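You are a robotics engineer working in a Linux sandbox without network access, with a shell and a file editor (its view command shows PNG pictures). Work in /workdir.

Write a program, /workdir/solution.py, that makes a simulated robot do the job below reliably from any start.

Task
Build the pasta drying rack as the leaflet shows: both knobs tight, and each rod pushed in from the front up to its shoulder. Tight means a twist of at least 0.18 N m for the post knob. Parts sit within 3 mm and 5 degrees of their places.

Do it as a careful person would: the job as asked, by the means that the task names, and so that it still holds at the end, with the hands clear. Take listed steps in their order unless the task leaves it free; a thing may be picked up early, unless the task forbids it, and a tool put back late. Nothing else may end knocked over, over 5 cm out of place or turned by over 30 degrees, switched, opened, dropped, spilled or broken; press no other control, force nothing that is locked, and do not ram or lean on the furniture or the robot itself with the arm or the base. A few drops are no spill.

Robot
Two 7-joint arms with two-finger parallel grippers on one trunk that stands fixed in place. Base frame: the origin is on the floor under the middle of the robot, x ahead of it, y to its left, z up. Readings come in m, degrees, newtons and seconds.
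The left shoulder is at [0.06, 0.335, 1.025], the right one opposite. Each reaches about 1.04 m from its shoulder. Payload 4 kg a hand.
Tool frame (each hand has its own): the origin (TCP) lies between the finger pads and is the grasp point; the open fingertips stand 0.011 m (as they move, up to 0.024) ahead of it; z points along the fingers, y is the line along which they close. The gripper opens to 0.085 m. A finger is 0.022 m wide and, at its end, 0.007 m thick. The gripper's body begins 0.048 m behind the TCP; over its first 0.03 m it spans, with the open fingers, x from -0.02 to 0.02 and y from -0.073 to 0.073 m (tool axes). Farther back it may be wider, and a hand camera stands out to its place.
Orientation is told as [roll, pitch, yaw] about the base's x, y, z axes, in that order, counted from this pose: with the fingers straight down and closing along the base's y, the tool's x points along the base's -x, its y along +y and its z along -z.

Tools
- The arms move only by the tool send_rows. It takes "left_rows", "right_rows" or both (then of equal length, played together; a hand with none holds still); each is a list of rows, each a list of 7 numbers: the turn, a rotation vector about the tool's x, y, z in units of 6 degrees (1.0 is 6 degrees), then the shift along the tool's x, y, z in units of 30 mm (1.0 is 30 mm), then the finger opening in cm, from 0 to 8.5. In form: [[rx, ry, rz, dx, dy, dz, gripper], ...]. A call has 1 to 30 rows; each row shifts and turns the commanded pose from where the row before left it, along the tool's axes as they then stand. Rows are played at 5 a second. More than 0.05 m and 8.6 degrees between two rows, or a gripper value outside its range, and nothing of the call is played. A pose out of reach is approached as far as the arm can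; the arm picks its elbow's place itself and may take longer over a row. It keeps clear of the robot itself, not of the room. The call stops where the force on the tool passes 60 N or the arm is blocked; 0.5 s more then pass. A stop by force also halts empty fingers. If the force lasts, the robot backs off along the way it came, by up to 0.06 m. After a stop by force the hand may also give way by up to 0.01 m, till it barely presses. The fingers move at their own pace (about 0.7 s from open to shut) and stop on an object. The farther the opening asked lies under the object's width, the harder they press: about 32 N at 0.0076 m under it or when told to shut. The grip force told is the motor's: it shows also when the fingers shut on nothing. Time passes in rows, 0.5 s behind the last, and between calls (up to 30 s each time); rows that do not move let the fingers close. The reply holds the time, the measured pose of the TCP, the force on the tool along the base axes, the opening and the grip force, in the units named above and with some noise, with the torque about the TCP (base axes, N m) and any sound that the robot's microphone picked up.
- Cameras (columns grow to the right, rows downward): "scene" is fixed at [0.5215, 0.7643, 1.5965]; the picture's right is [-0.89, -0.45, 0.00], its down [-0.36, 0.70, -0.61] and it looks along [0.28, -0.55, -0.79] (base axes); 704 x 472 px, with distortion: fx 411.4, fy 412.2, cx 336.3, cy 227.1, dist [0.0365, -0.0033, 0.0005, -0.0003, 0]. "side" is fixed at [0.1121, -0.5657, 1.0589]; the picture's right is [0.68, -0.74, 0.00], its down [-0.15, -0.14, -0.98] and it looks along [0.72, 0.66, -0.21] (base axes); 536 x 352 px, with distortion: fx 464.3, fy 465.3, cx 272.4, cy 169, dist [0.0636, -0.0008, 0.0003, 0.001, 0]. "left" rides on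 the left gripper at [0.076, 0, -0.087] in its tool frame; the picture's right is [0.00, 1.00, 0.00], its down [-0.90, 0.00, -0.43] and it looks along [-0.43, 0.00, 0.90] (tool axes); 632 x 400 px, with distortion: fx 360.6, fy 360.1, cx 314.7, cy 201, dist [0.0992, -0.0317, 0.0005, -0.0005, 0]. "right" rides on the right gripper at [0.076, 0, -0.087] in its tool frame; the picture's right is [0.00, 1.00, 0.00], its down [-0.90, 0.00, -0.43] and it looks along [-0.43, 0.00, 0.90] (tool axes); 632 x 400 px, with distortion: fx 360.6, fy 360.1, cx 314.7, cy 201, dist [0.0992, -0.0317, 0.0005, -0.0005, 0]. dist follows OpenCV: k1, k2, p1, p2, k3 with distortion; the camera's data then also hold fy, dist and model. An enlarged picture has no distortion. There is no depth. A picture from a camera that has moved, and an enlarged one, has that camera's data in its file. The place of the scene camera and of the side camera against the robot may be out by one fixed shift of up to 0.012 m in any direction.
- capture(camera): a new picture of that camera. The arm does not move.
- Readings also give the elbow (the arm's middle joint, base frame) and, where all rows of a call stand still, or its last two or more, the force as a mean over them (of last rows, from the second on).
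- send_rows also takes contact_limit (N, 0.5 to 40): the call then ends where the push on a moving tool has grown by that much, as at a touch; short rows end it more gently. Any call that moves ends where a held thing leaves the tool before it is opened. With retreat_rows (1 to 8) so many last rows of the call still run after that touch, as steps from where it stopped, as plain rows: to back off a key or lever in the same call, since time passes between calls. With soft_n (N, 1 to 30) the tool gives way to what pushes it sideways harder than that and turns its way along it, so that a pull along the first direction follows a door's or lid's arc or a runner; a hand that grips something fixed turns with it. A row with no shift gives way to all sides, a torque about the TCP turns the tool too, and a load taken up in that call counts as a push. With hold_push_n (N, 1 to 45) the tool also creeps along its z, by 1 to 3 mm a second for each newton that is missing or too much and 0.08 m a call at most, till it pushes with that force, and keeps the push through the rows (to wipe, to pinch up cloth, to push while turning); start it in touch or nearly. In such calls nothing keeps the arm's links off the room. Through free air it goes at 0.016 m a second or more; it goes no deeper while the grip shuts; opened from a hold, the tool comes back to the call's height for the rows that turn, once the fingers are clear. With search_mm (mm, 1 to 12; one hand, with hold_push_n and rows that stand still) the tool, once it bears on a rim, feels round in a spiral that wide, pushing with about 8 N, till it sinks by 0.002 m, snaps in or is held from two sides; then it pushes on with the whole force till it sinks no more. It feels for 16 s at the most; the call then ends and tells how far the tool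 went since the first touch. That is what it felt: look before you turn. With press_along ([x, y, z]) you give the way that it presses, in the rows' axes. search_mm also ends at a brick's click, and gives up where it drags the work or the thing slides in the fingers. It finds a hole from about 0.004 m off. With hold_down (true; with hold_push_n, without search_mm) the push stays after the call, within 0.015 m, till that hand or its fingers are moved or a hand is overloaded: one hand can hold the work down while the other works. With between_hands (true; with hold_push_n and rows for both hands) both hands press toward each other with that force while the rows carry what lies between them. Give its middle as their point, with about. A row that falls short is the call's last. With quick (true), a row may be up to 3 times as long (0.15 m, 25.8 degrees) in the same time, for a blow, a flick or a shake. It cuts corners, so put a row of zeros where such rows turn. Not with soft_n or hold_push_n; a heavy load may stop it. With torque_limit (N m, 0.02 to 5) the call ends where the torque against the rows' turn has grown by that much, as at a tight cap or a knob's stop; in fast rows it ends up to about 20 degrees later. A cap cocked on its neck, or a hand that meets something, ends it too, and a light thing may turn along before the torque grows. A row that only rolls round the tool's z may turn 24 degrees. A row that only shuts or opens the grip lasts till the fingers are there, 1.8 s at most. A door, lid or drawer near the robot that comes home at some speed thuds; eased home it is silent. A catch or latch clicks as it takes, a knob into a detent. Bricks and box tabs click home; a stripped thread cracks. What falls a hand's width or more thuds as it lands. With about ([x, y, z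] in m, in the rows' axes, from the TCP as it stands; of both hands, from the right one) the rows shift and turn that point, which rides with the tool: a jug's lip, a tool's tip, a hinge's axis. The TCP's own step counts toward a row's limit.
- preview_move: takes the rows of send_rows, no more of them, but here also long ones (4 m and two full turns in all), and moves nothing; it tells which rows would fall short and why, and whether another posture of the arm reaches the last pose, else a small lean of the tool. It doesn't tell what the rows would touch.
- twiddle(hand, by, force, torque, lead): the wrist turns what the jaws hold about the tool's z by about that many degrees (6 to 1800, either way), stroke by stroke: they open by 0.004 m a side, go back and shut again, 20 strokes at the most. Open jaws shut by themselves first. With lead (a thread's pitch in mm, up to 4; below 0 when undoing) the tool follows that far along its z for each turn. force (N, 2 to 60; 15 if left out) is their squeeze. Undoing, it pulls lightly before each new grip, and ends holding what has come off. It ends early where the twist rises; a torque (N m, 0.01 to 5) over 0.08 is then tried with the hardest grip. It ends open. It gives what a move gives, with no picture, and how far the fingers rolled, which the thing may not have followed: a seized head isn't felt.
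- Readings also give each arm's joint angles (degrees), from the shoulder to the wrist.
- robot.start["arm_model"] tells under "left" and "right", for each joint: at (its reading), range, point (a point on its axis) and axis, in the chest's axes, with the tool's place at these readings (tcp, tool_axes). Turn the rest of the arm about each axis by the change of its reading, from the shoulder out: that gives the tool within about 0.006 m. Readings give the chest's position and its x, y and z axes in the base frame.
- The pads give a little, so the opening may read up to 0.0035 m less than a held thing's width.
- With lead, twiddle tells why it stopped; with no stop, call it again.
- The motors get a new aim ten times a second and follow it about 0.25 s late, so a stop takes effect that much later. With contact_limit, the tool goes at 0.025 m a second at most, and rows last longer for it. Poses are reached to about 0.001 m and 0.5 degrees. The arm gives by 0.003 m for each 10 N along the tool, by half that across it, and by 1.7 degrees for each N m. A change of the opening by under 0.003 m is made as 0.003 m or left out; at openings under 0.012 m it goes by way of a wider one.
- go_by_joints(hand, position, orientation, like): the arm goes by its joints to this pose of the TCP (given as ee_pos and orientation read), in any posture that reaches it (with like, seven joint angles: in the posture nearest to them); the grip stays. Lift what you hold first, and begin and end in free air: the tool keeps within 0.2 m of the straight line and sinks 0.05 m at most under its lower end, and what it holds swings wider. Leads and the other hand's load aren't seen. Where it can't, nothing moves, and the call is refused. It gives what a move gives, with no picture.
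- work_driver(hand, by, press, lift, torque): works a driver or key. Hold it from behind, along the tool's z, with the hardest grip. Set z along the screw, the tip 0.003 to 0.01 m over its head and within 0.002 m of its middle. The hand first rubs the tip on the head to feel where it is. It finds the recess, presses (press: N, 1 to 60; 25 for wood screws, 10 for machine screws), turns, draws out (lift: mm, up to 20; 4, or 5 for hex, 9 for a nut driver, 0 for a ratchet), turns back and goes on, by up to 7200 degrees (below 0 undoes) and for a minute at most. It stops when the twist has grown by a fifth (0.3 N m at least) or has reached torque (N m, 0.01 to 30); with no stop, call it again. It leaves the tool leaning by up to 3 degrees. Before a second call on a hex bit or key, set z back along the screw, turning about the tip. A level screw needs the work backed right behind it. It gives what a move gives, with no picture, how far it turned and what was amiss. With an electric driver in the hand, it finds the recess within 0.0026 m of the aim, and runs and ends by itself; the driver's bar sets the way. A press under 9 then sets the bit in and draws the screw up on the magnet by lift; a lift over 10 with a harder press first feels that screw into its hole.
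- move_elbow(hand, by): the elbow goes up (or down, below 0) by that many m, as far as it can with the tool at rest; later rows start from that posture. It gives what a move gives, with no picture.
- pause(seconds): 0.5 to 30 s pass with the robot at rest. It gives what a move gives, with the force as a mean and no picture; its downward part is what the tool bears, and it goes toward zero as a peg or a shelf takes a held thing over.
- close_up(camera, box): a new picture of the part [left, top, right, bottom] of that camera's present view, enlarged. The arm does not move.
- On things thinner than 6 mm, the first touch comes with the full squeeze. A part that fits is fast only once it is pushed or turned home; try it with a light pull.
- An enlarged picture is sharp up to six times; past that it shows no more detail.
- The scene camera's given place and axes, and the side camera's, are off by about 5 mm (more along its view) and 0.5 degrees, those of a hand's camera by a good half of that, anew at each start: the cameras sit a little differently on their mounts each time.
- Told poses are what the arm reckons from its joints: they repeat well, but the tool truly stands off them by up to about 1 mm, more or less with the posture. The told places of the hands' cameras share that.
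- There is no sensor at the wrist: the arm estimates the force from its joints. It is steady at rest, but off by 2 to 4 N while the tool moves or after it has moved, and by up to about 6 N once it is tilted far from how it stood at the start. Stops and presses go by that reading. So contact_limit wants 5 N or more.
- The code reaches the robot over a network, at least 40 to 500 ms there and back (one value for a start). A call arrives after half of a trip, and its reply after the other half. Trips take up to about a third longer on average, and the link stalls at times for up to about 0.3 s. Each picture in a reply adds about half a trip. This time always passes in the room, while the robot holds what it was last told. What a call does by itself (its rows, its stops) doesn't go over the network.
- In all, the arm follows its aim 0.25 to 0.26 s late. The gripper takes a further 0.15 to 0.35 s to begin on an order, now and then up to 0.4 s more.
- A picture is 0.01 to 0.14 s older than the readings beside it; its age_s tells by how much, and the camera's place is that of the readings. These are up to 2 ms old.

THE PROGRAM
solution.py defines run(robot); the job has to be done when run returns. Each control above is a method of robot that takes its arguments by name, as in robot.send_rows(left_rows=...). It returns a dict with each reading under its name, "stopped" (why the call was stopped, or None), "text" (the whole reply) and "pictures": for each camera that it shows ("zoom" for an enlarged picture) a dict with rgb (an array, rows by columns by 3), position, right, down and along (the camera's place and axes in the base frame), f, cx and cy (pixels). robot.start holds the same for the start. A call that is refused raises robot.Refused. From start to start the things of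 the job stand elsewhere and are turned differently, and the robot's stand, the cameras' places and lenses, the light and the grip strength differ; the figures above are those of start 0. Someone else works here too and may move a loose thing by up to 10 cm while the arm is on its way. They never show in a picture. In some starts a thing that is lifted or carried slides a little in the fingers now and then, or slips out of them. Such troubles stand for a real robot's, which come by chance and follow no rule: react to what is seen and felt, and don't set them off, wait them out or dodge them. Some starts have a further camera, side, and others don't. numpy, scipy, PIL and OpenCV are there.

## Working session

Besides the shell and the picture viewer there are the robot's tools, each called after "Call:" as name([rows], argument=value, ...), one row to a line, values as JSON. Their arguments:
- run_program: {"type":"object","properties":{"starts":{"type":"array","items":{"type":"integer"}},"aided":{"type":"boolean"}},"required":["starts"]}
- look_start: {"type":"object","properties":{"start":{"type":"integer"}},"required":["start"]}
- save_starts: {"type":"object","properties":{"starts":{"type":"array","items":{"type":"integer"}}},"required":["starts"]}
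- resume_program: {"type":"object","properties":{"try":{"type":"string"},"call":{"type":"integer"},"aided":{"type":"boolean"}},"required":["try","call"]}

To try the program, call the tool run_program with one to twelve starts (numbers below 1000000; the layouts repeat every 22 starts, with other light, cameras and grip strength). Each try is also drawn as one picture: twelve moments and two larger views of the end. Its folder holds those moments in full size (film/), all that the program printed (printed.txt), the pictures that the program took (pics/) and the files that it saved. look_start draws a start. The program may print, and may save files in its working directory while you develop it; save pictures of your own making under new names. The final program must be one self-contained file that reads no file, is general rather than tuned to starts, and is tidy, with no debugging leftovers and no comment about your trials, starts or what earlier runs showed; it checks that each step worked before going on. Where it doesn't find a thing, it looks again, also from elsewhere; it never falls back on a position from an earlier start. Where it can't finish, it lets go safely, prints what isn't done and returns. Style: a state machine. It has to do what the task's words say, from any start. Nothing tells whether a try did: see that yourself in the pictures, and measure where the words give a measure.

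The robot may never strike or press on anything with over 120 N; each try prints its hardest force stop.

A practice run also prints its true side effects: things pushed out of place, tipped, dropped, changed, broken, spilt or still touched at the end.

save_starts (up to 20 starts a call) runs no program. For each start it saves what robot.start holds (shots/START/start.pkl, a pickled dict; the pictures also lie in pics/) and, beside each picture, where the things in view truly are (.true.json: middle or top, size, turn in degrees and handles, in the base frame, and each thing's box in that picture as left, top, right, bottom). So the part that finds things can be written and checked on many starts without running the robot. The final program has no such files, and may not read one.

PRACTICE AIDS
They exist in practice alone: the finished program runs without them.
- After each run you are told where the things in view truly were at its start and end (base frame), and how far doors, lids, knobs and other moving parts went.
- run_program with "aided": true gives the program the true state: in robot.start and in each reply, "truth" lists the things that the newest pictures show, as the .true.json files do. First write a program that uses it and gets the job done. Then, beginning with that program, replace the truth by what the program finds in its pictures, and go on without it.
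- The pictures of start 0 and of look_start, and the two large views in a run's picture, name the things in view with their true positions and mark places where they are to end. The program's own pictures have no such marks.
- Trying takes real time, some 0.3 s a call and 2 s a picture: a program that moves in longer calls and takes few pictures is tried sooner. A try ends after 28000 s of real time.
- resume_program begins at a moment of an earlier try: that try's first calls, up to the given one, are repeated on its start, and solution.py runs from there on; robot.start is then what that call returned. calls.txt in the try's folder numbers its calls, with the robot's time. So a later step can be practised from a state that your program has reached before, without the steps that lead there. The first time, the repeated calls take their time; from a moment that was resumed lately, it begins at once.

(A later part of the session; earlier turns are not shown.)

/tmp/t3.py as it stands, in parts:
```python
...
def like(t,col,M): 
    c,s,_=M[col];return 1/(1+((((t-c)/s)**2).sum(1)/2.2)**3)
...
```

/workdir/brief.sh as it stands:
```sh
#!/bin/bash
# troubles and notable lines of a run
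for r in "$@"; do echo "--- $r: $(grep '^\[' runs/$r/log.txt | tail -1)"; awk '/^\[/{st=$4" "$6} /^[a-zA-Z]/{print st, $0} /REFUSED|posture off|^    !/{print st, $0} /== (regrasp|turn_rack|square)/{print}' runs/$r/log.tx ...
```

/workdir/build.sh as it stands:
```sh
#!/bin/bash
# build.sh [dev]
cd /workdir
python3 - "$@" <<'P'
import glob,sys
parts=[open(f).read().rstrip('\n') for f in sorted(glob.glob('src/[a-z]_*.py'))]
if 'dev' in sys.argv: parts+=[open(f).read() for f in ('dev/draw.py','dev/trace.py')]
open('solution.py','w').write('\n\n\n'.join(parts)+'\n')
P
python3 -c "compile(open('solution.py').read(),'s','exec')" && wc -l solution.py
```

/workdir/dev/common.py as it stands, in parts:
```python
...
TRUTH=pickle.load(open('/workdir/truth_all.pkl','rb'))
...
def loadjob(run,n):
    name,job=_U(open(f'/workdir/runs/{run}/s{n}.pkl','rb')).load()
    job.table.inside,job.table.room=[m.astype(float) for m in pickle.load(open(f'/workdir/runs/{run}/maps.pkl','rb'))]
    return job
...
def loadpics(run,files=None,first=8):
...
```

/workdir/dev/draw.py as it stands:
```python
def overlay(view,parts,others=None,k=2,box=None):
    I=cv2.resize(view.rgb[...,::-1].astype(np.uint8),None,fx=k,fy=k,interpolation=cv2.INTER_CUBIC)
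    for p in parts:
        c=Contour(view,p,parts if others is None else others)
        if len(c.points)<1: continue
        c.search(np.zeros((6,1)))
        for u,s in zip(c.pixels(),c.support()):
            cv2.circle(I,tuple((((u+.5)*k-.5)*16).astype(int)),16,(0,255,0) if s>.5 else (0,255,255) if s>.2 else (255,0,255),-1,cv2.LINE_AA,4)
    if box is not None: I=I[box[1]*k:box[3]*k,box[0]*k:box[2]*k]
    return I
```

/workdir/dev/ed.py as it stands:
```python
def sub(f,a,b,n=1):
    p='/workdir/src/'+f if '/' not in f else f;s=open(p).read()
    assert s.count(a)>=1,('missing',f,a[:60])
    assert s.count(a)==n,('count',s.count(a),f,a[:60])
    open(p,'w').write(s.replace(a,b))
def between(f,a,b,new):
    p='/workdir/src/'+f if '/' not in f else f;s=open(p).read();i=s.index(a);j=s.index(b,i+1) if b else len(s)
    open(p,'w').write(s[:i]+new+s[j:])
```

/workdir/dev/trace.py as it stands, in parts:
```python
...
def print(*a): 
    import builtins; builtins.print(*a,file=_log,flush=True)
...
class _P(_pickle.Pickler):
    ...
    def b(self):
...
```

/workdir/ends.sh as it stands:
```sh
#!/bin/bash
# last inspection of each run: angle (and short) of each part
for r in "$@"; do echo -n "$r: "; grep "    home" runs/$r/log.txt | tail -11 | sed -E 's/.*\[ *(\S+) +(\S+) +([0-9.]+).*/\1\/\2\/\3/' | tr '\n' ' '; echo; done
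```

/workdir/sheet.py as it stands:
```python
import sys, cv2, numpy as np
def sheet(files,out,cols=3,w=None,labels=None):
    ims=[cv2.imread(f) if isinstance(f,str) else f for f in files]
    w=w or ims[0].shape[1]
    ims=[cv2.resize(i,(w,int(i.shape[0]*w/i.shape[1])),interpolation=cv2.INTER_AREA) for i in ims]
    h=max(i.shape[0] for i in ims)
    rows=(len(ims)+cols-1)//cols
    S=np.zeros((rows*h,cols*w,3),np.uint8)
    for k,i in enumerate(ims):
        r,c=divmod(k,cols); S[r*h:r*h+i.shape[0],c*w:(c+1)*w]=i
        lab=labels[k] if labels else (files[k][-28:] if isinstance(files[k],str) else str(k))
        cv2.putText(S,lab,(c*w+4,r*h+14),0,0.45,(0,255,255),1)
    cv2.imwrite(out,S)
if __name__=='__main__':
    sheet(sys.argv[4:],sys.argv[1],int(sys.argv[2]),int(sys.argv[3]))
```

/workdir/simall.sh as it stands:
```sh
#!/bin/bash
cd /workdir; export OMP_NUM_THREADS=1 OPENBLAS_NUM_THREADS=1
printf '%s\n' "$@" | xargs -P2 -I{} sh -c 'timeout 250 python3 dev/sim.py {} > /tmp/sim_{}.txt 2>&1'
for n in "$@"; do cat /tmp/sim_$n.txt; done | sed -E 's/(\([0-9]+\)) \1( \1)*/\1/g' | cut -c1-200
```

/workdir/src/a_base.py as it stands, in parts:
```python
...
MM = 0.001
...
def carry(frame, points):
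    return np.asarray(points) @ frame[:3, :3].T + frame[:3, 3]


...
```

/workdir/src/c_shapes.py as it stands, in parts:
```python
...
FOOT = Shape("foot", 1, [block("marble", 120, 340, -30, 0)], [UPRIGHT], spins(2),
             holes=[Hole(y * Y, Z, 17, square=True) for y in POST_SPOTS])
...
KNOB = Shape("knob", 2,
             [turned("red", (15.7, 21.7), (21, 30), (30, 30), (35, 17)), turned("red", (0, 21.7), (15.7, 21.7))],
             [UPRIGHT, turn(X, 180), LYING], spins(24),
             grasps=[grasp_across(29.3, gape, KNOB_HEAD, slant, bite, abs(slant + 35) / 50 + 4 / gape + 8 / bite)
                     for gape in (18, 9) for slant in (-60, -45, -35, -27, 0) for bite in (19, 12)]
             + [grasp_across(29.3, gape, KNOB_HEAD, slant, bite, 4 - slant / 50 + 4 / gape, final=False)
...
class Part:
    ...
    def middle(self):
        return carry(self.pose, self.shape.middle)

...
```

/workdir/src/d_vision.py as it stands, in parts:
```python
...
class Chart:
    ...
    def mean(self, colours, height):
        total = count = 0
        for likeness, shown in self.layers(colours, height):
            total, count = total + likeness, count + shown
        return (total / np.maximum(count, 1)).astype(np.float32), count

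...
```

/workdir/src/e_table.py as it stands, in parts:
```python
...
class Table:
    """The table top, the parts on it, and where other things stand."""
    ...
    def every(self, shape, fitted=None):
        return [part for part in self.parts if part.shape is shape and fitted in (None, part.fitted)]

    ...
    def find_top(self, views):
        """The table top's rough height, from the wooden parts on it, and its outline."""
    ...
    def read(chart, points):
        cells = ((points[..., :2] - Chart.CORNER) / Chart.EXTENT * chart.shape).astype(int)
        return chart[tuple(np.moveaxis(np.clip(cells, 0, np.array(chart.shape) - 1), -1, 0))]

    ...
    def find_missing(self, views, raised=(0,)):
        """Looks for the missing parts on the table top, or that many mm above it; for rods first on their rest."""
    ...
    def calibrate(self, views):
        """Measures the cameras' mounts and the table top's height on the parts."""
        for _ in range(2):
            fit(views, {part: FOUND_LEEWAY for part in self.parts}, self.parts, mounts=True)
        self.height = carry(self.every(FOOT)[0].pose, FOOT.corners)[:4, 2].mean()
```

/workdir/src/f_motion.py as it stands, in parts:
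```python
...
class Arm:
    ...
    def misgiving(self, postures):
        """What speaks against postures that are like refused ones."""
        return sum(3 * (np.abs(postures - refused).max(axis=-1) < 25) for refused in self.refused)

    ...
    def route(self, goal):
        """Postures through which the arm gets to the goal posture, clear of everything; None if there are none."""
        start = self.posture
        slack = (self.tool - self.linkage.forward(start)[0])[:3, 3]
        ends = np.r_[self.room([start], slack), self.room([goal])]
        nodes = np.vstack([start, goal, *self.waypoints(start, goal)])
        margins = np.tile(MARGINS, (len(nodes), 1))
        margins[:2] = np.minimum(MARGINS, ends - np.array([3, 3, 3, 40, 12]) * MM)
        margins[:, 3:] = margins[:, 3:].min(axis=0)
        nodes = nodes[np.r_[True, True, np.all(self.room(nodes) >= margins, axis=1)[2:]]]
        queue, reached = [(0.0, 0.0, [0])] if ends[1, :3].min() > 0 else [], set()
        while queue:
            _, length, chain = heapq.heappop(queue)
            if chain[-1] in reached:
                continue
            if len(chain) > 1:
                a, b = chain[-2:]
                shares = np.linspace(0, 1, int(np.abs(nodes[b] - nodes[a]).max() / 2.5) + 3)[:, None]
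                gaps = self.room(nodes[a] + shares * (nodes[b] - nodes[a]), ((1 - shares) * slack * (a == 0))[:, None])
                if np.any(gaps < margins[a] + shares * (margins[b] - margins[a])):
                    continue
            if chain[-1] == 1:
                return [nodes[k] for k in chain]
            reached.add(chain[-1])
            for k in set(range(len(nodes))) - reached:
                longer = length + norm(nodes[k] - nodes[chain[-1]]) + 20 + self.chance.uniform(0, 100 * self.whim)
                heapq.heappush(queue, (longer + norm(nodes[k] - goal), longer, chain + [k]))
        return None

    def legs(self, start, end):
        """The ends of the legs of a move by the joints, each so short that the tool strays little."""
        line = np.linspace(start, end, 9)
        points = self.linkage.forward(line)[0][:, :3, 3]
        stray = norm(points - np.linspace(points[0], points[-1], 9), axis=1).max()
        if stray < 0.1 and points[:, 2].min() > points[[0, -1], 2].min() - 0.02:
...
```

```bash
cd /workdir && for f in runs/0[23]*/log.txt; do awk -v f=$f '/^\[/{st=$4" "$6" "$8} /slipped|not seen|no longer|did not get/{print substr(f,6,11), st, $0}' $f; done | grep -v "^038_start29" | cut -c1-110; for r in 039_start30 039_start63; do awk '/slipped/{c=7} c-->0' runs/$r/log.txt | grep adopted | cut -c1-120; done
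```

```text
020_start8/ #18 verify  beam: the beam is not seen where it should be
020_start8/ #20 verify  beam: the beam is not seen where it should be
020_start8/ #22 verify  beam: the beam is not seen where it should be
020_start8/ #24 verify  beam: the beam is not seen where it should be
020_start8/ #26 verify  beam: the beam is not seen where it should be
020_start8/ #28 verify  beam: the beam is not seen where it should be
020_start8/ #30 verify  beam: the beam is not seen where it should be
024_start2/ #10 86 pick left post: the post has slipped out of the left hand
024_start8/ #12 102 pick beam: the beam has slipped out of the right hand
024_start8/ #14 145 pick beam: the beam has slipped out of the right hand
026_start8/ #111 1306 pick rod 5: the rod has slipped out of the right hand
027_start6/ #21 170 pick beam: the beam has slipped out of the right hand
027_start8/ #14 109 pick beam: the beam is no longer where it was
027_start8/ #19 169 insert beam: the beam is not seen going in
030_start8/ #45 422 pick left knob: the knob is no longer where it was
032_start22 #8 69 pick left post: the post has slipped out of the left hand
033_start25 #16 122 regrasp beam: the beam has slipped out of the left hand
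033_start26 #8 96 pick right post: the post is no longer where it was
033_start26 #11 130 bring right post: the post has slipped out of the left hand
033_start26 #51 476 line_up right knob: the knob is not seen before its place
033_start26 #54 493 line_up right knob: the knob is not seen before its place
033_start26 #57 507 line_up right knob: the knob is not seen before its place
035_start23 #22 141 regrasp beam: the fingers did not get the beam
035_start23 #31 195 pick right knob: the knob is no longer where it was
035_start35 #73 808 bring rod 4: the rod has slipped out of the right hand
035_start43 #9 81 bring left post: the post has slipped out of the left hand
035_start43 #97 789 recover left knob: the knob has slipped out of the left hand
038_start46 #11 85 pick left post: the post is no longer where it was
039_start30 #8 72 pick left post: the post has slipped out of the left hand
039_start49 #2 41 pick right post: the fingers did not get the post
039_start63 #15 118 bring beam: the beam has slipped out of the left hand
    adopted []
    adopted [('post', array([562. , 371.8, 753. ]))]
    adopted []
    adopted [('beam', array([693.4, 628.1, 755.2]))]
```

```bash
cd /workdir && python3 - <<'P'
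exec(open('/workdir/dev/ed.py').read())
sub('f_motion.py','''            for k in set(range(len(nodes))) - reached:
                longer = length + norm(nodes[k] - nodes[chain[-1]]) + 20 + self.chance.uniform(0, 100 * self.whim)
                heapq.heappush(queue, (longer + norm(nodes[k] - goal), longer, chain + [k]))
        return None
''','''            for k in set(range(len(nodes))) - reached:
                longer = length + self.effort(nodes[chain[-1]], nodes[k])
                heapq.heappush(queue, (longer + norm(nodes[k] - goal), longer, chain + [k]))
        return None

    def effort(self, start, end):
        """What a move by the joints costs, counted in degrees."""
        doubt = np.max(self.misgiving(np.linspace(start, end, 7)[1:])) + self.chance.uniform(0, self.whim)
        return norm(end - start) + 20 + 100 * doubt
''')
P
./simall.sh 8 0 && ./build.sh dev; cp -r src /tmp/src_039
```

```text
== 8: 1106s 509 calls 165 pics cpu 25 pL1.3 pL1.0 bR1.6 kR3.1 (120) kL3.3 (120) ! (120) rR1.1 rR1.1 ! ! ! ! ! ! rR1.1 rR1.1 rR1.1 ! ! ! rR1.8
== 0: 1367s 728 calls 169 pics cpu 13 pL1.4 pL2.1 bL0.5 hand_over bR1.9 kR5.5 (40) kL3.9 (90) ! (90) rR2.1 rR2.0 rR2.0 rR2.0 rR2.0 rL1.9 put_down rR2.3
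2012 solution.py
```

Call:
run_program(starts=[70400,81203,92006,103009,214011,325014,436017,547020,658023,769026])

```text
start 70400: the program ran to its end; ended at 2267 s after 1152 calls; force stops 0; side effects: none; picture: runs/040_start70400/film.png
truly, at the start (base frame, m): pasta rack foot middle [0.902, 0.139, 0.755], turned -82.0 degrees; rack post middle [0.719, 0.459, 0.752], turned -94.0 degrees; rack post middle [0.75, 0.552, 0.752], turned -72.0 degrees; cross beam middle [0.753, 0.372, 0.754], turned -175.0 degrees; drying rod middle [0.686, -0.034, 0.747], turned 97.0 degrees; drying rod middle [0.724, -0.163, 0.764], turned -72.0 degrees; drying rod middle [0.735, -0.197, 0.764], turned -72.0 degrees; drying rod middle [0.746, -0.232, 0.764], turned -72.0 degrees; drying rod middle [0.757, -0.266, 0.764], turned -72.0 degrees; drying rod middle [0.768, -0.3, 0.764], turned -72.0 degrees; post knob middle [0.704, 0.153, 0.757], turned -125.0 degrees; post knob middle [0.75, 0.277, 0.757], turned -91.0 degrees; rod rest middle [0.735, -0.215, 0.752], turned -72.0 degrees
truly, at the end (base frame, m): pasta rack foot middle [0.902, 0.139, 0.755], turned -82.0 degrees; rack post middle [0.923, 0.001, 0.874], turned -85.0 degrees; rack post middle [0.883, 0.277, 0.874], turned -82.0 degrees; cross beam middle [0.905, 0.139, 0.974], turned 98.0 degrees; drying rod middle [0.924, 0.041, 0.974], turned -81.0 degrees; drying rod middle [0.894, 0.239, 0.974], turned 85.0 degrees; drying rod middle [0.9, 0.199, 0.974], turned 88.0 degrees; drying rod middle [0.906, 0.16, 0.974], turned 88.0 degrees; drying rod middle [0.912, 0.12, 0.974], turned 87.0 degrees; drying rod middle [0.918, 0.08, 0.974], turned 87.0 degrees; post knob middle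 [0.925, 0.001, 1.006], turned -163.0 degrees; post knob middle [0.884, 0.277, 1.006], turned 143.0 degrees

start 81203: the program ran to its end; ended at 1919 s after 911 calls; force stops 0; side effects: none; picture: runs/040_start81203/film.png
truly, at the start (base frame, m): pasta rack foot middle [0.815, 0.137, 0.755], turned -122.0 degrees; rack post middle [0.696, 0.441, 0.752], turned -89.0 degrees; rack post middle [0.752, 0.568, 0.752], turned -74.0 degrees; cross beam middle [0.693, 0.388, 0.754], turned 0.0 degrees; drying rod middle [0.751, -0.142, 0.764], turned -87.0 degrees; drying rod middle [0.753, -0.177, 0.764], turned -87.0 degrees; drying rod middle [0.754, -0.213, 0.764], turned -87.0 degrees; drying rod middle [0.756, -0.249, 0.764], turned -87.0 degrees; drying rod middle [0.758, -0.285, 0.764], turned -87.0 degrees; drying rod middle [0.76, -0.321, 0.764], turned -87.0 degrees; post knob middle [0.555, 0.262, 0.757], turned 33.0 degrees; post knob middle [0.561, 0.13, 0.757], turned -171.0 degrees; rod rest middle [0.75, -0.231, 0.752], turned -87.0 degrees
truly, at the end (base frame, m): pasta rack foot middle [0.815, 0.137, 0.755], turned -122.0 degrees; rack post middle [0.741, 0.019, 0.873], turned -125.0 degrees; rack post middle [0.89, 0.256, 0.873], turned -126.0 degrees; cross beam middle [0.815, 0.138, 0.974], turned -122.0 degrees; drying rod middle [0.872, 0.221, 0.974], turned -107.0 degrees; drying rod middle [0.851, 0.187, 0.974], turned -107.0 degrees; drying rod middle [0.829, 0.153, 0.974], turned -106.0 degrees; drying rod middle [0.808, 0.119, 0.974], turned -106.0 degrees; drying rod middle [0.787, 0.085, 0.974], turned -117.0 degrees; drying rod middle [0.766, 0.051, 0.974], turned -118.0 degrees; post knob middle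 [0.89, 0.256, 1.005], turned -65.0 degrees; post knob middle [0.741, 0.019, 1.005], turned 122.0 degrees

start 92006: the program ran to its end; ended at 1441 s after 821 calls; force stops 0; side effects: none; picture: runs/040_start92006/film.png
truly, at the start (base frame, m): pasta rack foot middle [0.745, 0.185, 0.755], turned -99.0 degrees; rack post middle [0.646, 0.51, 0.752], turned -87.0 degrees; rack post middle [0.762, 0.615, 0.752], turned -105.0 degrees; cross beam middle [0.72, 0.455, 0.754], turned 2.0 degrees; drying rod middle [0.708, -0.068, 0.764], turned -96.0 degrees; drying rod middle [0.704, -0.104, 0.764], turned -96.0 degrees; drying rod middle [0.701, -0.14, 0.764], turned -96.0 degrees; drying rod middle [0.697, -0.176, 0.764], turned -96.0 degrees; drying rod middle [0.693, -0.211, 0.764], turned -96.0 degrees; drying rod middle [0.68, -0.335, 0.747], turned -134.0 degrees; post knob middle [0.507, 0.273, 0.757], turned -123.0 degrees; post knob middle [0.596, 0.283, 0.757], turned 108.0 degrees; rod rest middle [0.694, -0.156, 0.752], turned -96.0 degrees
truly, at the end (base frame, m): pasta rack foot middle [0.745, 0.185, 0.755], turned -99.0 degrees; rack post middle [0.723, 0.047, 0.874], turned -102.0 degrees; rack post middle [0.768, 0.323, 0.874], turned -103.0 degrees; cross beam middle [0.746, 0.185, 0.974], turned -99.0 degrees; drying rod middle [0.766, 0.283, 0.974], turned -96.0 degrees; drying rod middle [0.76, 0.244, 0.974], turned -97.0 degrees; drying rod middle [0.753, 0.205, 0.974], turned -97.0 degrees; drying rod middle [0.747, 0.165, 0.974], turned -96.0 degrees; drying rod middle [0.74, 0.125, 0.974], turned -97.0 degrees; drying rod middle [0.734, 0.086, 0.974], turned -98.0 degrees; post knob middle [0.768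, 0.323, 1.006], turned 179.0 degrees; post knob middle [0.724, 0.047, 1.006], turned 78.0 degrees

start 103009: the program ran to its end; ended at 1562 s after 837 calls; force stops 0; side effects: none; picture: runs/040_start103009/film.png
truly, at the start (base frame, m): pasta rack foot middle [0.704, 0.107, 0.755], turned 0.0 degrees; rack post middle [0.761, 0.45, 0.752], turned -81.0 degrees; rack post middle [0.651, 0.555, 0.752], turned -83.0 degrees; cross beam middle [0.642, 0.381, 0.754], turned -180.0 degrees; drying rod middle [0.665, -0.051, 0.747], turned -91.0 degrees; drying rod middle [0.741, -0.171, 0.764], turned -110.0 degrees; drying rod middle [0.729, -0.205, 0.764], turned -110.0 degrees; drying rod middle [0.717, -0.238, 0.764], turned -110.0 degrees; drying rod middle [0.705, -0.272, 0.764], turned -110.0 degrees; drying rod middle [0.692, -0.306, 0.764], turned -110.0 degrees; post knob middle [0.609, 0.311, 0.757], turned -35.0 degrees; post knob middle [0.589, 0.201, 0.757], turned -87.0 degrees; rod rest middle [0.719, -0.219, 0.752], turned -110.0 degrees
truly, at the end (base frame, m): pasta rack foot middle [0.704, 0.107, 0.755], turned 0.0 degrees; rack post middle [0.844, 0.107, 0.873], turned -94.0 degrees; rack post middle [0.564, 0.108, 0.873], turned 176.0 degrees; cross beam middle [0.704, 0.108, 0.974], turned 180.0 degrees; drying rod middle [0.604, 0.113, 0.974], turned -1.0 degrees; drying rod middle [0.644, 0.113, 0.974], turned -1.0 degrees; drying rod middle [0.684, 0.113, 0.974], turned 0.0 degrees; drying rod middle [0.725, 0.113, 0.974], turned -1.0 degrees; drying rod middle [0.765, 0.112, 0.974], turned -1.0 degrees; drying rod middle [0.804, 0.112, 0.974], turned -1.0 degrees; post knob middle [0.563, 0.108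, 1.005], turned -111.0 degrees; post knob middle [0.844, 0.107, 1.005], turned -38.0 degrees

start 214011: the program ran to its end; ended at 1484 s after 819 calls; force stops 0; side effects: none; picture: runs/040_start214011/film.png
truly, at the start (base frame, m): pasta rack foot middle [0.759, 0.072, 0.755], turned 68.0 degrees; rack post middle [0.718, 0.357, 0.752], turned -96.0 degrees; rack post middle [0.692, 0.418, 0.752], turned -92.0 degrees; cross beam middle [0.683, 0.293, 0.754], turned -2.0 degrees; drying rod middle [0.659, -0.199, 0.764], turned -124.0 degrees; drying rod middle [0.639, -0.228, 0.764], turned -124.0 degrees; drying rod middle [0.619, -0.258, 0.764], turned -124.0 degrees; drying rod middle [0.598, -0.288, 0.764], turned -124.0 degrees; drying rod middle [0.578, -0.317, 0.764], turned -124.0 degrees; drying rod middle [0.611, -0.438, 0.747], turned 87.0 degrees; post knob middle [0.583, 0.193, 0.757], turned -80.0 degrees; post knob middle [0.521, 0.031, 0.757], turned -49.0 degrees; rod rest middle [0.605, -0.269, 0.752], turned -124.0 degrees
truly, at the end (base frame, m): pasta rack foot middle [0.759, 0.072, 0.755], turned 68.0 degrees; rack post middle [0.707, -0.058, 0.873], turned -114.0 degrees; rack post middle [0.81, 0.202, 0.873], turned -115.0 degrees; cross beam middle [0.759, 0.073, 0.974], turned 69.0 degrees; drying rod middle [0.799, 0.164, 0.974], turned -110.0 degrees; drying rod middle [0.785, 0.127, 0.974], turned -109.0 degrees; drying rod middle [0.77, 0.09, 0.974], turned -111.0 degrees; drying rod middle [0.756, 0.053, 0.974], turned -109.0 degrees; drying rod middle [0.741, 0.015, 0.974], turned -110.0 degrees; drying rod middle [0.727, -0.021, 0.974], turned -111.0 degrees; post knob middle [0.81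, 0.202, 1.005], turned -173.0 degrees; post knob middle [0.707, -0.058, 1.005], turned -126.0 degrees; rod rest middle [0.605, -0.27, 0.752], turned -124.0 degrees

start 325014: the program ran to its end; ended at 2215 s after 997 calls; force stops 0; side effects: none; picture: runs/040_start325014/film.png
truly, at the start (base frame, m): pasta rack foot middle [0.67, -0.011, 0.755], turned -95.0 degrees; rack post middle [0.622, 0.309, 0.752], turned -84.0 degrees; rack post middle [0.559, 0.384, 0.752], turned -93.0 degrees; cross beam middle [0.612, 0.251, 0.754], turned 0.0 degrees; drying rod middle [0.524, -0.234, 0.764], turned -90.0 degrees; drying rod middle [0.525, -0.27, 0.764], turned -90.0 degrees; drying rod middle [0.525, -0.306, 0.764], turned -90.0 degrees; drying rod middle [0.525, -0.342, 0.764], turned -90.0 degrees; drying rod middle [0.525, -0.378, 0.764], turned -90.0 degrees; drying rod middle [0.594, -0.526, 0.747], turned 140.0 degrees; post knob middle [0.549, 0.13, 0.757], turned -117.0 degrees; post knob middle [0.51, 0.029, 0.757], turned 5.0 degrees; rod rest middle [0.52, -0.323, 0.752], turned -90.0 degrees
truly, at the end (base frame, m): pasta rack foot middle [0.67, -0.011, 0.755], turned -95.0 degrees; rack post middle [0.658, -0.151, 0.873], turned 172.0 degrees; rack post middle [0.682, 0.129, 0.873], turned 172.0 degrees; cross beam middle [0.669, -0.011, 0.974], turned 85.0 degrees; drying rod middle [0.683, 0.089, 0.974], turned -93.0 degrees; drying rod middle [0.679, 0.049, 0.974], turned -92.0 degrees; drying rod middle [0.676, 0.008, 0.974], turned -93.0 degrees; drying rod middle [0.672, -0.031, 0.974], turned -93.0 degrees; drying rod middle [0.668, -0.071, 0.974], turned -96.0 degrees; drying rod middle [0.665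, -0.11, 0.974], turned -95.0 degrees; post knob middle [0.682, 0.129, 1.005], turned 26.0 degrees; post knob middle [0.658, -0.151, 1.005], turned -50.0 degrees; rod rest middle [0.52, -0.326, 0.752], turned -89.0 degrees

start 436017: the program ran to its end; ended at 1746 s after 875 calls; force stops 0; side effects: none; picture: runs/040_start436017/film.png
truly, at the start (base frame, m): pasta rack foot middle [0.812, 0.137, 0.755], turned 90.0 degrees; rack post middle [0.703, 0.459, 0.752], turned -80.0 degrees; rack post middle [0.66, 0.551, 0.752], turned -93.0 degrees; cross beam middle [0.676, 0.388, 0.754], turned 180.0 degrees; drying rod middle [0.614, -0.083, 0.764], turned -72.0 degrees; drying rod middle [0.624, -0.118, 0.764], turned -72.0 degrees; drying rod middle [0.635, -0.152, 0.764], turned -72.0 degrees; drying rod middle [0.646, -0.186, 0.764], turned -72.0 degrees; drying rod middle [0.657, -0.221, 0.764], turned -72.0 degrees; drying rod middle [0.668, -0.255, 0.764], turned -72.0 degrees; post knob middle [0.701, 0.204, 0.757], turned -81.0 degrees; post knob middle [0.628, 0.106, 0.757], turned 129.0 degrees; rod rest middle [0.636, -0.17, 0.752], turned -72.0 degrees
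truly, at the end (base frame, m): pasta rack foot middle [0.812, 0.137, 0.755], turned 90.0 degrees; rack post middle [0.811, -0.002, 0.873], turned -93.0 degrees; rack post middle [0.813, 0.277, 0.873], turned -94.0 degrees; cross beam middle [0.812, 0.138, 0.974], turned 90.0 degrees; drying rod middle [0.816, 0.238, 0.974], turned -88.0 degrees; drying rod middle [0.817, 0.198, 0.974], turned -89.0 degrees; drying rod middle [0.817, 0.159, 0.974], turned -91.0 degrees; drying rod middle [0.817, 0.118, 0.974], turned -87.0 degrees; drying rod middle [0.817, 0.078, 0.974], turned -89.0 degrees; drying rod middle [0.817, 0.038, 0.974], turned -88.0 degrees; post knob middle [0.813, 0.277, 1.005], turned -114.0 degrees; post knob middle [0.811, -0.002, 1.005], turned 141.0 degrees

start 547020: the program ran to its end; ended at 1424 s after 774 calls; force stops 0; side effects: none; picture: runs/040_start547020/film.png
truly, at the start (base frame, m): pasta rack foot middle [0.722, 0.073, 0.755], turned 96.0 degrees; rack post middle [0.66, 0.361, 0.752], turned -98.0 degrees; rack post middle [0.664, 0.434, 0.752], turned -95.0 degrees; cross beam middle [0.682, 0.286, 0.754], turned 0.0 degrees; drying rod middle [0.695, -0.165, 0.764], turned -102.0 degrees; drying rod middle [0.688, -0.2, 0.764], turned -102.0 degrees; drying rod middle [0.681, -0.235, 0.764], turned -102.0 degrees; drying rod middle [0.673, -0.271, 0.764], turned -102.0 degrees; drying rod middle [0.666, -0.306, 0.764], turned -102.0 degrees; drying rod middle [0.669, -0.413, 0.747], turned -97.0 degrees; post knob middle [0.608, 0.209, 0.757], turned -65.0 degrees; post knob middle [0.548, 0.044, 0.757], turned 139.0 degrees; rod rest middle [0.672, -0.251, 0.752], turned -102.0 degrees
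truly, at the end (base frame, m): pasta rack foot middle [0.722, 0.073, 0.755], turned 96.0 degrees; rack post middle [0.736, -0.066, 0.873], turned -177.0 degrees; rack post middle [0.708, 0.212, 0.873], turned -178.0 degrees; cross beam middle [0.721, 0.073, 0.974], turned -84.0 degrees; drying rod middle [0.714, 0.173, 0.974], turned -83.0 degrees; drying rod middle [0.719, 0.133, 0.974], turned -83.0 degrees; drying rod middle [0.724, 0.094, 0.974], turned -82.0 degrees; drying rod middle [0.728, 0.054, 0.974], turned -85.0 degrees; drying rod middle [0.732, 0.014, 0.974], turned -85.0 degrees; drying rod middle [0.736, -0.026, 0.974], turned -86.0 degrees; post knob middle [0.708, 0.212, 1.005], turned -106.0 degrees; post knob middle [0.736, -0.066, 1.005], turned 69.0 degrees

start 658023: the program ran to its end; ended at 1623 s after 922 calls; force stops 0; side effects: none; picture: runs/040_start658023/film.png
truly, at the start (base frame, m): pasta rack foot middle [0.761, 0.127, 0.755], turned 96.0 degrees; rack post middle [0.651, 0.389, 0.752], turned -90.0 degrees; rack post middle [0.726, 0.505, 0.752], turned -119.0 degrees; cross beam middle [0.665, 0.335, 0.754], turned 0.0 degrees; drying rod middle [0.512, -0.085, 0.748], turned 56.0 degrees; drying rod middle [0.624, -0.187, 0.764], turned -71.0 degrees; drying rod middle [0.635, -0.221, 0.764], turned -71.0 degrees; drying rod middle [0.647, -0.255, 0.764], turned -71.0 degrees; drying rod middle [0.659, -0.289, 0.764], turned -71.0 degrees; drying rod middle [0.671, -0.323, 0.764], turned -71.0 degrees; post knob middle [0.583, 0.193, 0.757], turned -147.0 degrees; post knob middle [0.605, 0.071, 0.757], turned -163.0 degrees; rod rest middle [0.636, -0.239, 0.752], turned -71.0 degrees
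truly, at the end (base frame, m): pasta rack foot middle [0.761, 0.127, 0.755], turned 96.0 degrees; rack post middle [0.777, -0.012, 0.873], turned -87.0 degrees; rack post middle [0.746, 0.266, 0.873], turned -87.0 degrees; cross beam middle [0.761, 0.127, 0.974], turned -84.0 degrees; drying rod middle [0.755, 0.228, 0.974], turned -81.0 degrees; drying rod middle [0.759, 0.188, 0.974], turned -81.0 degrees; drying rod middle [0.763, 0.147, 0.974], turned -81.0 degrees; drying rod middle [0.768, 0.108, 0.974], turned -82.0 degrees; drying rod middle [0.772, 0.068, 0.974], turned -83.0 degrees; drying rod middle [0.777, 0.029, 0.974], turned -82.0 degrees; post knob middle [0.746, 0.266, 1.005], turned 170.0 degrees; post knob middle [0.777, -0.012, 1.005], turned 125.0 degrees

start 769026: the program ran to its end; ended at 1757 s after 905 calls; force stops 0; side effects: none; picture: runs/040_start769026/film.png
truly, at the start (base frame, m): pasta rack foot middle [0.773, 0.189, 0.755], turned -99.0 degrees; rack post middle [0.712, 0.525, 0.752], turned -92.0 degrees; rack post middle [0.771, 0.614, 0.752], turned -81.0 degrees; cross beam middle [0.707, 0.433, 0.754], turned -9.0 degrees; drying rod middle [0.676, -0.027, 0.764], turned -90.0 degrees; drying rod middle [0.676, -0.063, 0.764], turned -90.0 degrees; drying rod middle [0.676, -0.099, 0.764], turned -90.0 degrees; drying rod middle [0.675, -0.135, 0.764], turned -90.0 degrees; drying rod middle [0.675, -0.171, 0.764], turned -90.0 degrees; drying rod middle [0.656, -0.272, 0.747], turned -98.0 degrees; post knob middle [0.548, 0.193, 0.757], turned -91.0 degrees; post knob middle [0.642, 0.215, 0.757], turned 36.0 degrees; rod rest middle [0.671, -0.116, 0.752], turned -91.0 degrees
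truly, at the end (base frame, m): pasta rack foot middle [0.773, 0.189, 0.755], turned -99.0 degrees; rack post middle [0.751, 0.051, 0.873], turned -101.0 degrees; rack post middle [0.794, 0.327, 0.873], turned -102.0 degrees; cross beam middle [0.773, 0.189, 0.974], turned -99.0 degrees; drying rod middle [0.792, 0.288, 0.974], turned -95.0 degrees; drying rod middle [0.786, 0.247, 0.974], turned -97.0 degrees; drying rod middle [0.78, 0.208, 0.974], turned -97.0 degrees; drying rod middle [0.774, 0.169, 0.974], turned -96.0 degrees; drying rod middle [0.768, 0.129, 0.974], turned -99.0 degrees; drying rod middle [0.762, 0.089, 0.974], turned -96.0 degrees; post knob middle [0.794, 0.327, 1.005], turned 148.0 degrees; post knob middle [0.751, 0.051, 1.005], turned 48.0 degrees
```

```bash
cd /workdir; ./brief.sh $(ls runs | grep ^040) | grep -v "rack is built" | cut -c1-110; ./ends.sh $(ls runs | grep ^040)
```

```text
--- 040_start103009: [1556s cpu 75] #81 call 836 == finish 
#14 105 beam: the beam has slipped out of the left hand
--- 040_start214011: [1479s cpu 71] #84 call 818 == finish 
[147s cpu 26] #6 call 58 == regrasp right post
--- 040_start325014: [2201s cpu 104] #97 call 993 == finish 
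#15 110     REFUSED gaps [174.2 247.2] 170 [ 50.  70. -32.  52. -97. -64.  81.] [ 24.  57. -29.  54. -61.   2.
#15 110 beam: go_by_joints was refused: it found no way there; nothing moved
#35 333 left knob: the knob has slipped out of the left hand
#38 373 left knob: the knob has slipped out of the left hand
#61 714 rod 1: the rod does not sit in its place
--- 040_start436017: [1734s cpu 74] #79 call 873 == finish 
[319s cpu 40] #16 call 132 == regrasp beam
--- 040_start547020: [1412s cpu 73] #79 call 772 == finish 
--- 040_start658023: [1618s cpu 81] #89 call 918 == finish 
#4 50     REFUSED gaps [104.3  60. ] 29 [  78.   37.   11.   44. -142.  -42.   55.] [  78.   76.   31.   51. -
#4 50     REFUSED gaps [104.3  60.8] 51 [  78.   37.   11.   44. -142.  -42.   55.] [  78.   56.    5.   51. -
#16 121     REFUSED gaps [192.3 155.6] 138 [ -8.  36. -34. 120.  27. -47.   5.] [ 39.  41. -52. 115. -19. -47.
#17 132 beam: the beam is not on both studs
--- 040_start70400: [2255s cpu 82] #108 call 1148 == finish 
#3 47     REFUSED gaps [551.9 364. ] 364 [  7.  37. -12.  46. -20.   9.  29.] [ 31.  76. -10.  49. -53. -56.  
#3 47 right post: go_by_joints was refused: it found no way there; nothing moved
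#13 93     ! left send_rows ['stopped in row 4 (left hand): the force on the tool changed by as much as was as
#13 93     ! left send_rows ['the left tool went since the first touch: [0.0018, 0.0004, -0.0012]'] [-3.1, 4.8
[265s cpu 29] #18 call 113 == regrasp beam
#27 174 right knob: the knob is not seen going in
#31 192 right knob: the knob is not seen going in
#43 516 left knob: the knob has slipped out of the left hand
#46 559     REFUSED gaps [513.7 457.7] 458 [ 16.  22.   0.  70. -23.  -3.   8.] [ 28.  45.  15.  52. -74. -43.
#46 559 left knob: go_by_joints was refused: it found no way there; nothing moved
#64 831 rod 1: the rod does not sit in its place
[2079s cpu 73] #95 call 1064 == regrasp rod 6
#100 1093 rod 6: the rod is not seen going in
--- 040_start769026: [1752s cpu 82] #88 call 904 == finish 
[192s cpu 27] #10 call 81 == regrasp left post
[274s cpu 30] #19 call 128 == regrasp beam
#22 158 beam: the beam is not on both studs
#39 381 left knob: the knob is no longer where it was
--- 040_start81203: [1906s cpu 75] #81 call 909 == finish 
#2 37     ! left send_rows ['stopped in row 8 (left hand): the force on the tool changed by as much as was ask
#2 37 right post: the fingers met something beside the post
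[363s cpu 37] #18 call 152 == regrasp beam
--- 040_start92006: [1430s cpu 99] #82 call 819 == finish 
[180s cpu 29] #10 call 79 == regrasp left post
[255s cpu 32] #19 call 124 == regrasp beam
#60 644     ! left send_rows ['stopped in row 8 (left hand): the force on the tool changed by as much as was a
040_start103009: 0./0.2/0.7 -0.4/1.2/0.5 -0.1/0.8/0.1 -0.3/0.5/0.5 -0.4/1.4/0.3 0.7/0.6/2.3 0.5/1./2.4 0.6/0.6/2.7 0.2/0.7/2.1 0.2/0.9/2.2 0.2/0.4/2.2 
040_start214011: 0.1/0.1/0.6 0.1/1.2/0.5 -0.3/0.1/0.2 -0.3/0.9/0. -0.5/0.5/0.2 0.8/0.7/2.6 0.9/0.5/3.3 0.8/1.1/2.6 0.7/0.6/3.4 0.6/0.4/2.8 0.5/0.7/2.5 
040_start325014: -0.2/0.4/0.6 -0.1/1.2/0.4 0.4/0.6/0.2 -0.4/0.8/0.2 -0.5/0.8/0.2 0.5/1.5/2.6 0.4/0.7/2.8 0.3/0.8/2.5 0.3/1./2.7 0.4/1./3.2 0.3/1./2.4 
040_start436017: -0.8/0.9/1.2 -0.3/0.2/1.3 -0.2/0.5/0.3 -0.3/1.5/0.5 -0.1/0.7/0.1 0.8/0.7/2.7 0.6/0.6/2.6 0.5/0.9/2.6 0.5/0.6/2.5 0.5/0.6/2.5 0.4/0.8/2.7 
040_start547020: 0.2/0.8/1.3 0.1/1./1. -0.7/0.4/0.2 -0.7/1.2/0.2 -0.5/0.7/0.1 1.5/1.1/2.7 1.2/1./2.8 0.6/0.7/2.5 0.7/1./3.3 0.5/0.8/3.1 0.6/0.7/3.1 
040_start658023: 0./0.4/1.1 -0.2/1.5/0.5 -0.2/0.5/0.4 -0.3/1./0.3 -0.8/0.4/0.1 0.4/1.3/2.4 0.4/1.1/2.3 0.5/1./2.4 0.6/0.8/2.3 0.7/0.8/3.3 0.3/0.7/2.3 
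040_start70400: -0./0.7/0.6 -0.2/0.3/0.6 0.3/0.4/0.3 -0.5/0.4/0.4 -0.5/0.3/0.5 0.8/1.2/2.7 0.7/0.7/2.6 0.7/0.8/3. 0.5/1./2.2 0.7/1./2.2 0.8/1./2.2 
040_start769026: -0.3/0.1/0.9 0.1/0.9/0.8 -0./0.5/0.3 -0.5/0.4/0.2 -0.7/0.5/0.8 0.8/0.6/3.4 0.6/0.6/2.6 0.6/0.6/2.7 0.7/0.6/3.4 0.7/1./3.1 0.3/0.7/2.6 
040_start81203: 0.2/1.2/0.6 0.1/0.7/0.4 -0.3/1.1/0. -0.3/1.1/0.5 -1./1.5/0.3 0.4/1.6/2.5 0.4/1.2/2.4 0.4/0.8/2.4 0.4/0.7/2.5 0.6/0.9/2.4 0.3/0.8/2.4 
040_start92006: -0.2/0.6/0.7 0.2/0.7/0.9 0.1/0.5/0.3 -0.8/0.9/0.5 -0.7/0.8/0.2 0.4/0.9/3. 0.5/0.5/2.8 0.5/0.6/3. 0.3/0.5/2.2 0.5/0.6/1.9 0.4/0.5/2.1 
```

```bash
cd /workdir && cat > dev/lean.py <<'P'
exec(open('/workdir/dev/common.py').read())
import re
for run in sys.argv[1:]:
    s=open(f'runs/{run}/log.txt').read();out=[];prev=''
    for n,st,seat in re.findall(r'#(\d+) call \d+ == (\w+) (.*)',s):
        if prev in('verify','inspect') or st=='insert' and seat[:3]=='rod':
            j=loadjob(run,int(n));b=j.seats[2].part
            if b: out.append((seat[-1:] if seat[:3]=='rod' else seat[:1]+'k' if seat else 'E')+('i' if st=='insert' else '')+f':{carry(inv(j.seats[0].foot.pose),b.middle)[0]*1e3:.1f}')
        prev=st
    print(run[9:],*(out if len(sys.argv)<4 else out[-1:]),end='\n' if len(sys.argv)<4 else '; ')
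P
python3 dev/lean.py 040_start70400 040_start92006; python3 dev/lean.py $(ls runs | grep "^03[359]\|^040" | grep -v "start36\|start43$")
```

```text
70400 rk:-4.9 rk:-4.2 rk:-5.4 lk:-5.3 lk:-5.2 lk:-5.2 lk:-6.1 1:-6.8 1i:-6.6 1:-3.2 2:-3.0 2i:-2.5 3:-2.3 3i:-2.8 4:-2.5 4i:-3.1 5:-3.1 5i:-2.5 6:-2.3 6i:-2.4 6i:-2.3 E:-1.6 E:-1.6
92006 rk:-4.4 rk:-4.8 rk:-4.5 lk:-4.5 lk:-5.1 lk:-4.5 1:-4.9 1i:-5.2 2:-3.1 2i:-3.5 3:-3.1 3i:-3.3 4:-2.7 4i:-2.8 5:-2.4 5i:-2.6 6:-3.2 6i:-3.4 E:-2.1 E:-2.7
25 E:-3.6; 26 E:-2.3; 37 E:-1.8; 23 E:-2.5; 35 E:-3.4; 40 E:-3.7; 58 E:-3.3; 66 E:-2.1; 30 E:-2.3; 31 E:-2.3; 33 E:-2.5; 34 E:-3.8; 39 E:-2.0; 49 E:0.7; 60 E:-2.7; 63 E:-1.7; 65 E:-2.7; 103009 E:-1.7; 214011 E:-2.0; 325014 E:-2.8; 436017 E:-4.0; 547020 E:-4.3; 658023 E:-3.0; 70400 E:-1.6; 769026 E:-3.2; 81203 E:-3.1; 92006 E:-2.7; 
```

```bash
cd /workdir && sed -i 's/{carry(inv(j.seats\[0\].foot.pose),b.middle)\[0\]\*1e3:.1f}/{(b.middle-j.seats[0].foot.pose[:3,3])[:2]@j.seats[0].foot.pose[:2,0]*1e3:.1f}/' dev/lean.py && python3 dev/lean.py 040_start70400 040_start92006; python3 dev/lean.py $(ls runs | grep "^03[359]\|^040" | grep -v "start36\|start43$"); echo; awk '/== inspect/,/home right post/' runs/040_start70400/log.txt | cut -c1-260; ls runs/040_start70400/film
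```

```text
70400 rk:-1.5 rk:-0.7 rk:-2.0 lk:-1.9 lk:-1.7 lk:-1.7 lk:-2.7 1:-3.4 1i:-3.1 1:0.3 2:0.4 2i:0.9 3:1.1 3i:0.6 4:0.9 4i:0.3 5:0.4 5i:1.0 6:1.1 6i:1.1 6i:1.2 E:1.8 E:1.8
92006 rk:-1.2 rk:-1.6 rk:-1.3 lk:-1.3 lk:-2.0 lk:-1.4 1:-1.7 1i:-2.0 2:0.1 2i:-0.3 3:0.1 3i:-0.1 4:0.4 4i:0.3 5:0.7 5i:0.5 6:-0.0 6i:-0.2 E:1.1 E:0.5
25 E:-0.8; 26 E:0.0; 37 E:0.2; 23 E:-0.9; 35 E:-0.1; 40 E:-0.2; 58 E:-0.0; 66 E:1.2; 30 E:-0.8; 31 E:-0.3; 33 E:-0.3; 34 E:-0.7; 39 E:-0.8; 49 E:0.8; 60 E:0.5; 63 E:0.6; 65 E:1.4; 103009 E:0.6; 214011 E:-0.4; 325014 E:-1.5; 436017 E:-0.2; 547020 E:-0.8; 658023 E:-0.2; 70400 E:1.8; 769026 E:-0.4; 81203 E:-1.1; 92006 E:0.5; 
[2215s cpu 80] #107 call 1134 == inspect 
    fit110 post 0.89/0.8 | post 0.91/1.1 | beam 0.65/0.9 | knob 0.84/2.4 | knob 0.77/4.7 | rod 0.83/0.8 | rod 0.84/1.1 | rod 0.84/0.8 | rod 0.85/1.1 | rod 0.82/1.1 | rod 0.82/1.8 | foot 0.91/0.8
    home right post True [-0.   0.7  0.6]
00_0s.png
01_73s.png
02_134s.png
03_219s.png
04_364s.png
05_559s.png
06_766s.png
07_993s.png
08_1221s.png
09_1506s.png
10_1851s.png
11_2267s.png
```

```bash
cd /workdir && python3 - <<'P'
exec(open('dev/common.py').read())
for L in (0,2): print([ {k:v for k,v in o.items() if k in('centre','yaw')} for o in TRUTH[L] if 'foot' in o['name']])
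for run,n in (('040_start70400',108),('035_start66',None),('040_start92006',82)):
    n=n or max(int(f.split('/s')[-1][:-4]) for f in glob.glob(f'runs/{run}/s[0-9]*.pkl'))
    j=loadjob(run,n);F=j.seats[0].foot.pose
    print(run,F[:3,3]*1e3,np.degrees(np.arctan2(F[1,0],F[0,0])),np.degrees(F[2,:2]),[ (s.part.middle[:2]*1e3).round(1) for s in j.seats[:5]])
P
awk '/#11 /,/#16 /' runs/040_start70400/log.txt | cut -c1-170 | grep -v "begin\|gap"; grep -n "truly\|true" runs/040_start70400/*.txt | head -3
```

```text
[{'centre': [0.902, 0.139, 0.755], 'yaw': -82.0}]
[{'centre': [0.745, 0.185, 0.755], 'yaw': -99.0}]
040_start70400 [903.33 138.55 770.29] 8.181697328803827 [-0.96 -0.05] [array([924.3,  -0.1]), array([883.8, 277.7]), array([905.1, 139. ]), array([925.4,   0.4]), array([884.9, 277.7])]
035_start66 [902.89 139.27 770.63] 8.30320659878518 [-0.95  0.08] [array([924.3,   0.4]), array([883.5, 278.2]), array([904.2, 138.9]), array([925.5,   0.7]), array([884.7, 278.1])]
040_start92006 [746.38 185.22 770.61] -9.140059201239122 [-0.89 -0.09] [array([724.1,  46.8]), array([768.8, 323.7]), array([746.8, 184.6]), array([724.8,  46.5]), array([769.8, 323.6])]
[195s cpu 27] #11 call 82 == bring left post
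[205s cpu 27] #12 call 84 == line_up left post
    load10 0.86 [-0.4 -0.1  0.7] [-0.  -0.5 -0.1]
    fit11 post 0.89 [ 0.7  0.1 -0.3] [-0.1  0.1  0.4] | foot 0.86 [-0.1 -1.6 -0.1] [-0.  -0.   0.1]
[216s cpu 28] #13 call 93 == insert left post
    ! left send_rows ['stopped in row 4 (left hand): the force on the tool changed by as much as was asked; the commanded pose now li'] [0.8, 1.8, -2.0]
    ! left send_rows ['the left tool went since the first touch: [0.0018, 0.0004, -0.0012]'] [-3.1, 4.8, 5.2]
[240s cpu 28] #14 call 98 == release left post
[244s cpu 28] #15 call 100 == verify left post
    fit12 post 0.93 [-2.7  0.4 -0.4] [-0.5 -0.3  0.9] | foot 0.89 [0.3 1.1 0. ] [-0.   0.  -0.1]
    home left post True [-0.5  0.3  1. ]
[244s cpu 28] #16 call 102 == pick beam
```

```bash
cd /workdir && cat > /tmp/bev.py <<'P'
exec(open('/workdir/dev/common.py').read())
for run in sys.argv[1:]:
    V=loadpics(run,first=14);t=Table(.94);t.find_top(V[:8]);t.find_missing(V[:8]);n=int(run.split('start')[1])%22
    T=np.array([o['centre'] for o in TRUTH[n]]);P0=[p.pose for p in t.parts];out=[]
    for bev in (0,0.7,1.4):
        FOOT.solids[0].bevel=bev*MM
        for p,q in zip(t.parts,P0): p.pose=q
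        for v in V: v.nudge=np.zeros(6);v.arm.mount=np.zeros(6)
        t.calibrate(V);f=t.every(FOOT)[0];F=f.like(np.eye(4))
        e=lambda p:(p.middle-T[norm(T-p.middle,axis=1).argmin()])*1e3
        out.append(f'{bev}: {e(f).round(1)} tilt {np.degrees(F[2,0]):.2f} knobs {np.mean([e(p) for p in t.every(KNOB)],0).round(1)}')
    print(run[9:],*out,sep=' | ',flush=True)
P
export OMP_NUM_THREADS=1; echo 040_start70400 040_start92006 040_start547020 040_start325014 040_start103009 040_start81203 | xargs -P2 -n3 python3 /tmp/bev.py; python3 - <<'P'
import cv2,glob
f=sorted(glob.glob('/workdir/runs/040_start92006/pics/0[23]*_left.png'));print(f)
cv2.imwrite('/tmp/a.png',cv2.resize(cv2.imread(f[0]),None,fx=1.6,fy=1.6))
P
```

```text
70400 | 0: [ 0.7 -0.5  0.7] tilt -0.98 knobs [-0.2 -0.   0.8] | 0.7: [ 0.7 -0.5  0.7] tilt -0.64 knobs [-0.1 -0.1  0.8] | 1.4: [ 0.6 -0.5  0.9] tilt -0.34 knobs [ 0.  -0.2  0.8]
325014 | 0: [-0.1  0.3 -0.3] tilt -0.26 knobs [-0.1  0.1 -0.3] | 0.7: [-0.1  0.2  0. ] tilt -0.34 knobs [-0.1 -0.  -0.2] | 1.4: [-0.   0.2  0.3] tilt -0.27 knobs [ 0.  -0.1 -0.2]
92006 | 0: [0.7 0.4 1.3] tilt -0.93 knobs [0.2 0.4 0.8] | 0.7: [0.6 0.3 1.5] tilt -0.67 knobs [0.4 0.2 0.8] | 1.4: [0.5 0.2 1.6] tilt -0.43 knobs [ 0.6 -0.   0.8]
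103009 | 0: [0.4 0.3 0.9] tilt -0.70 knobs [0.4 0.6 0.5] | 0.7: [0.4 0.3 1. ] tilt -0.46 knobs [0.4 0.4 0.6] | 1.4: [0.3 0.3 1.1] tilt -0.24 knobs [0.5 0.2 0.7]
81203 | 0: [1.2 0.5 1.4] tilt -0.69 knobs [1.  0.2 1. ] | 0.7: [1.  0.5 1.4] tilt -0.45 knobs [1.  0.1 1. ] | 1.4: [0.8 0.6 1.5] tilt -0.24 knobs [ 1.  -0.   0.9]
547020 | 0: [0.1 0.5 0. ] tilt -1.04 knobs [-0.6  0.4 -0.1] | 0.7: [0.1 0.5 0.1] tilt -0.73 knobs [-0.5  0.4 -0. ] | 1.4: [0.  0.5 0.3] tilt -0.45 knobs [-0.3  0.4  0.1]
['/workdir/runs/040_start92006/pics/026_left.png', '/workdir/runs/040_start92006/pics/031_left.png', '/workdir/runs/040_start92006/pics/034_left.png']
```

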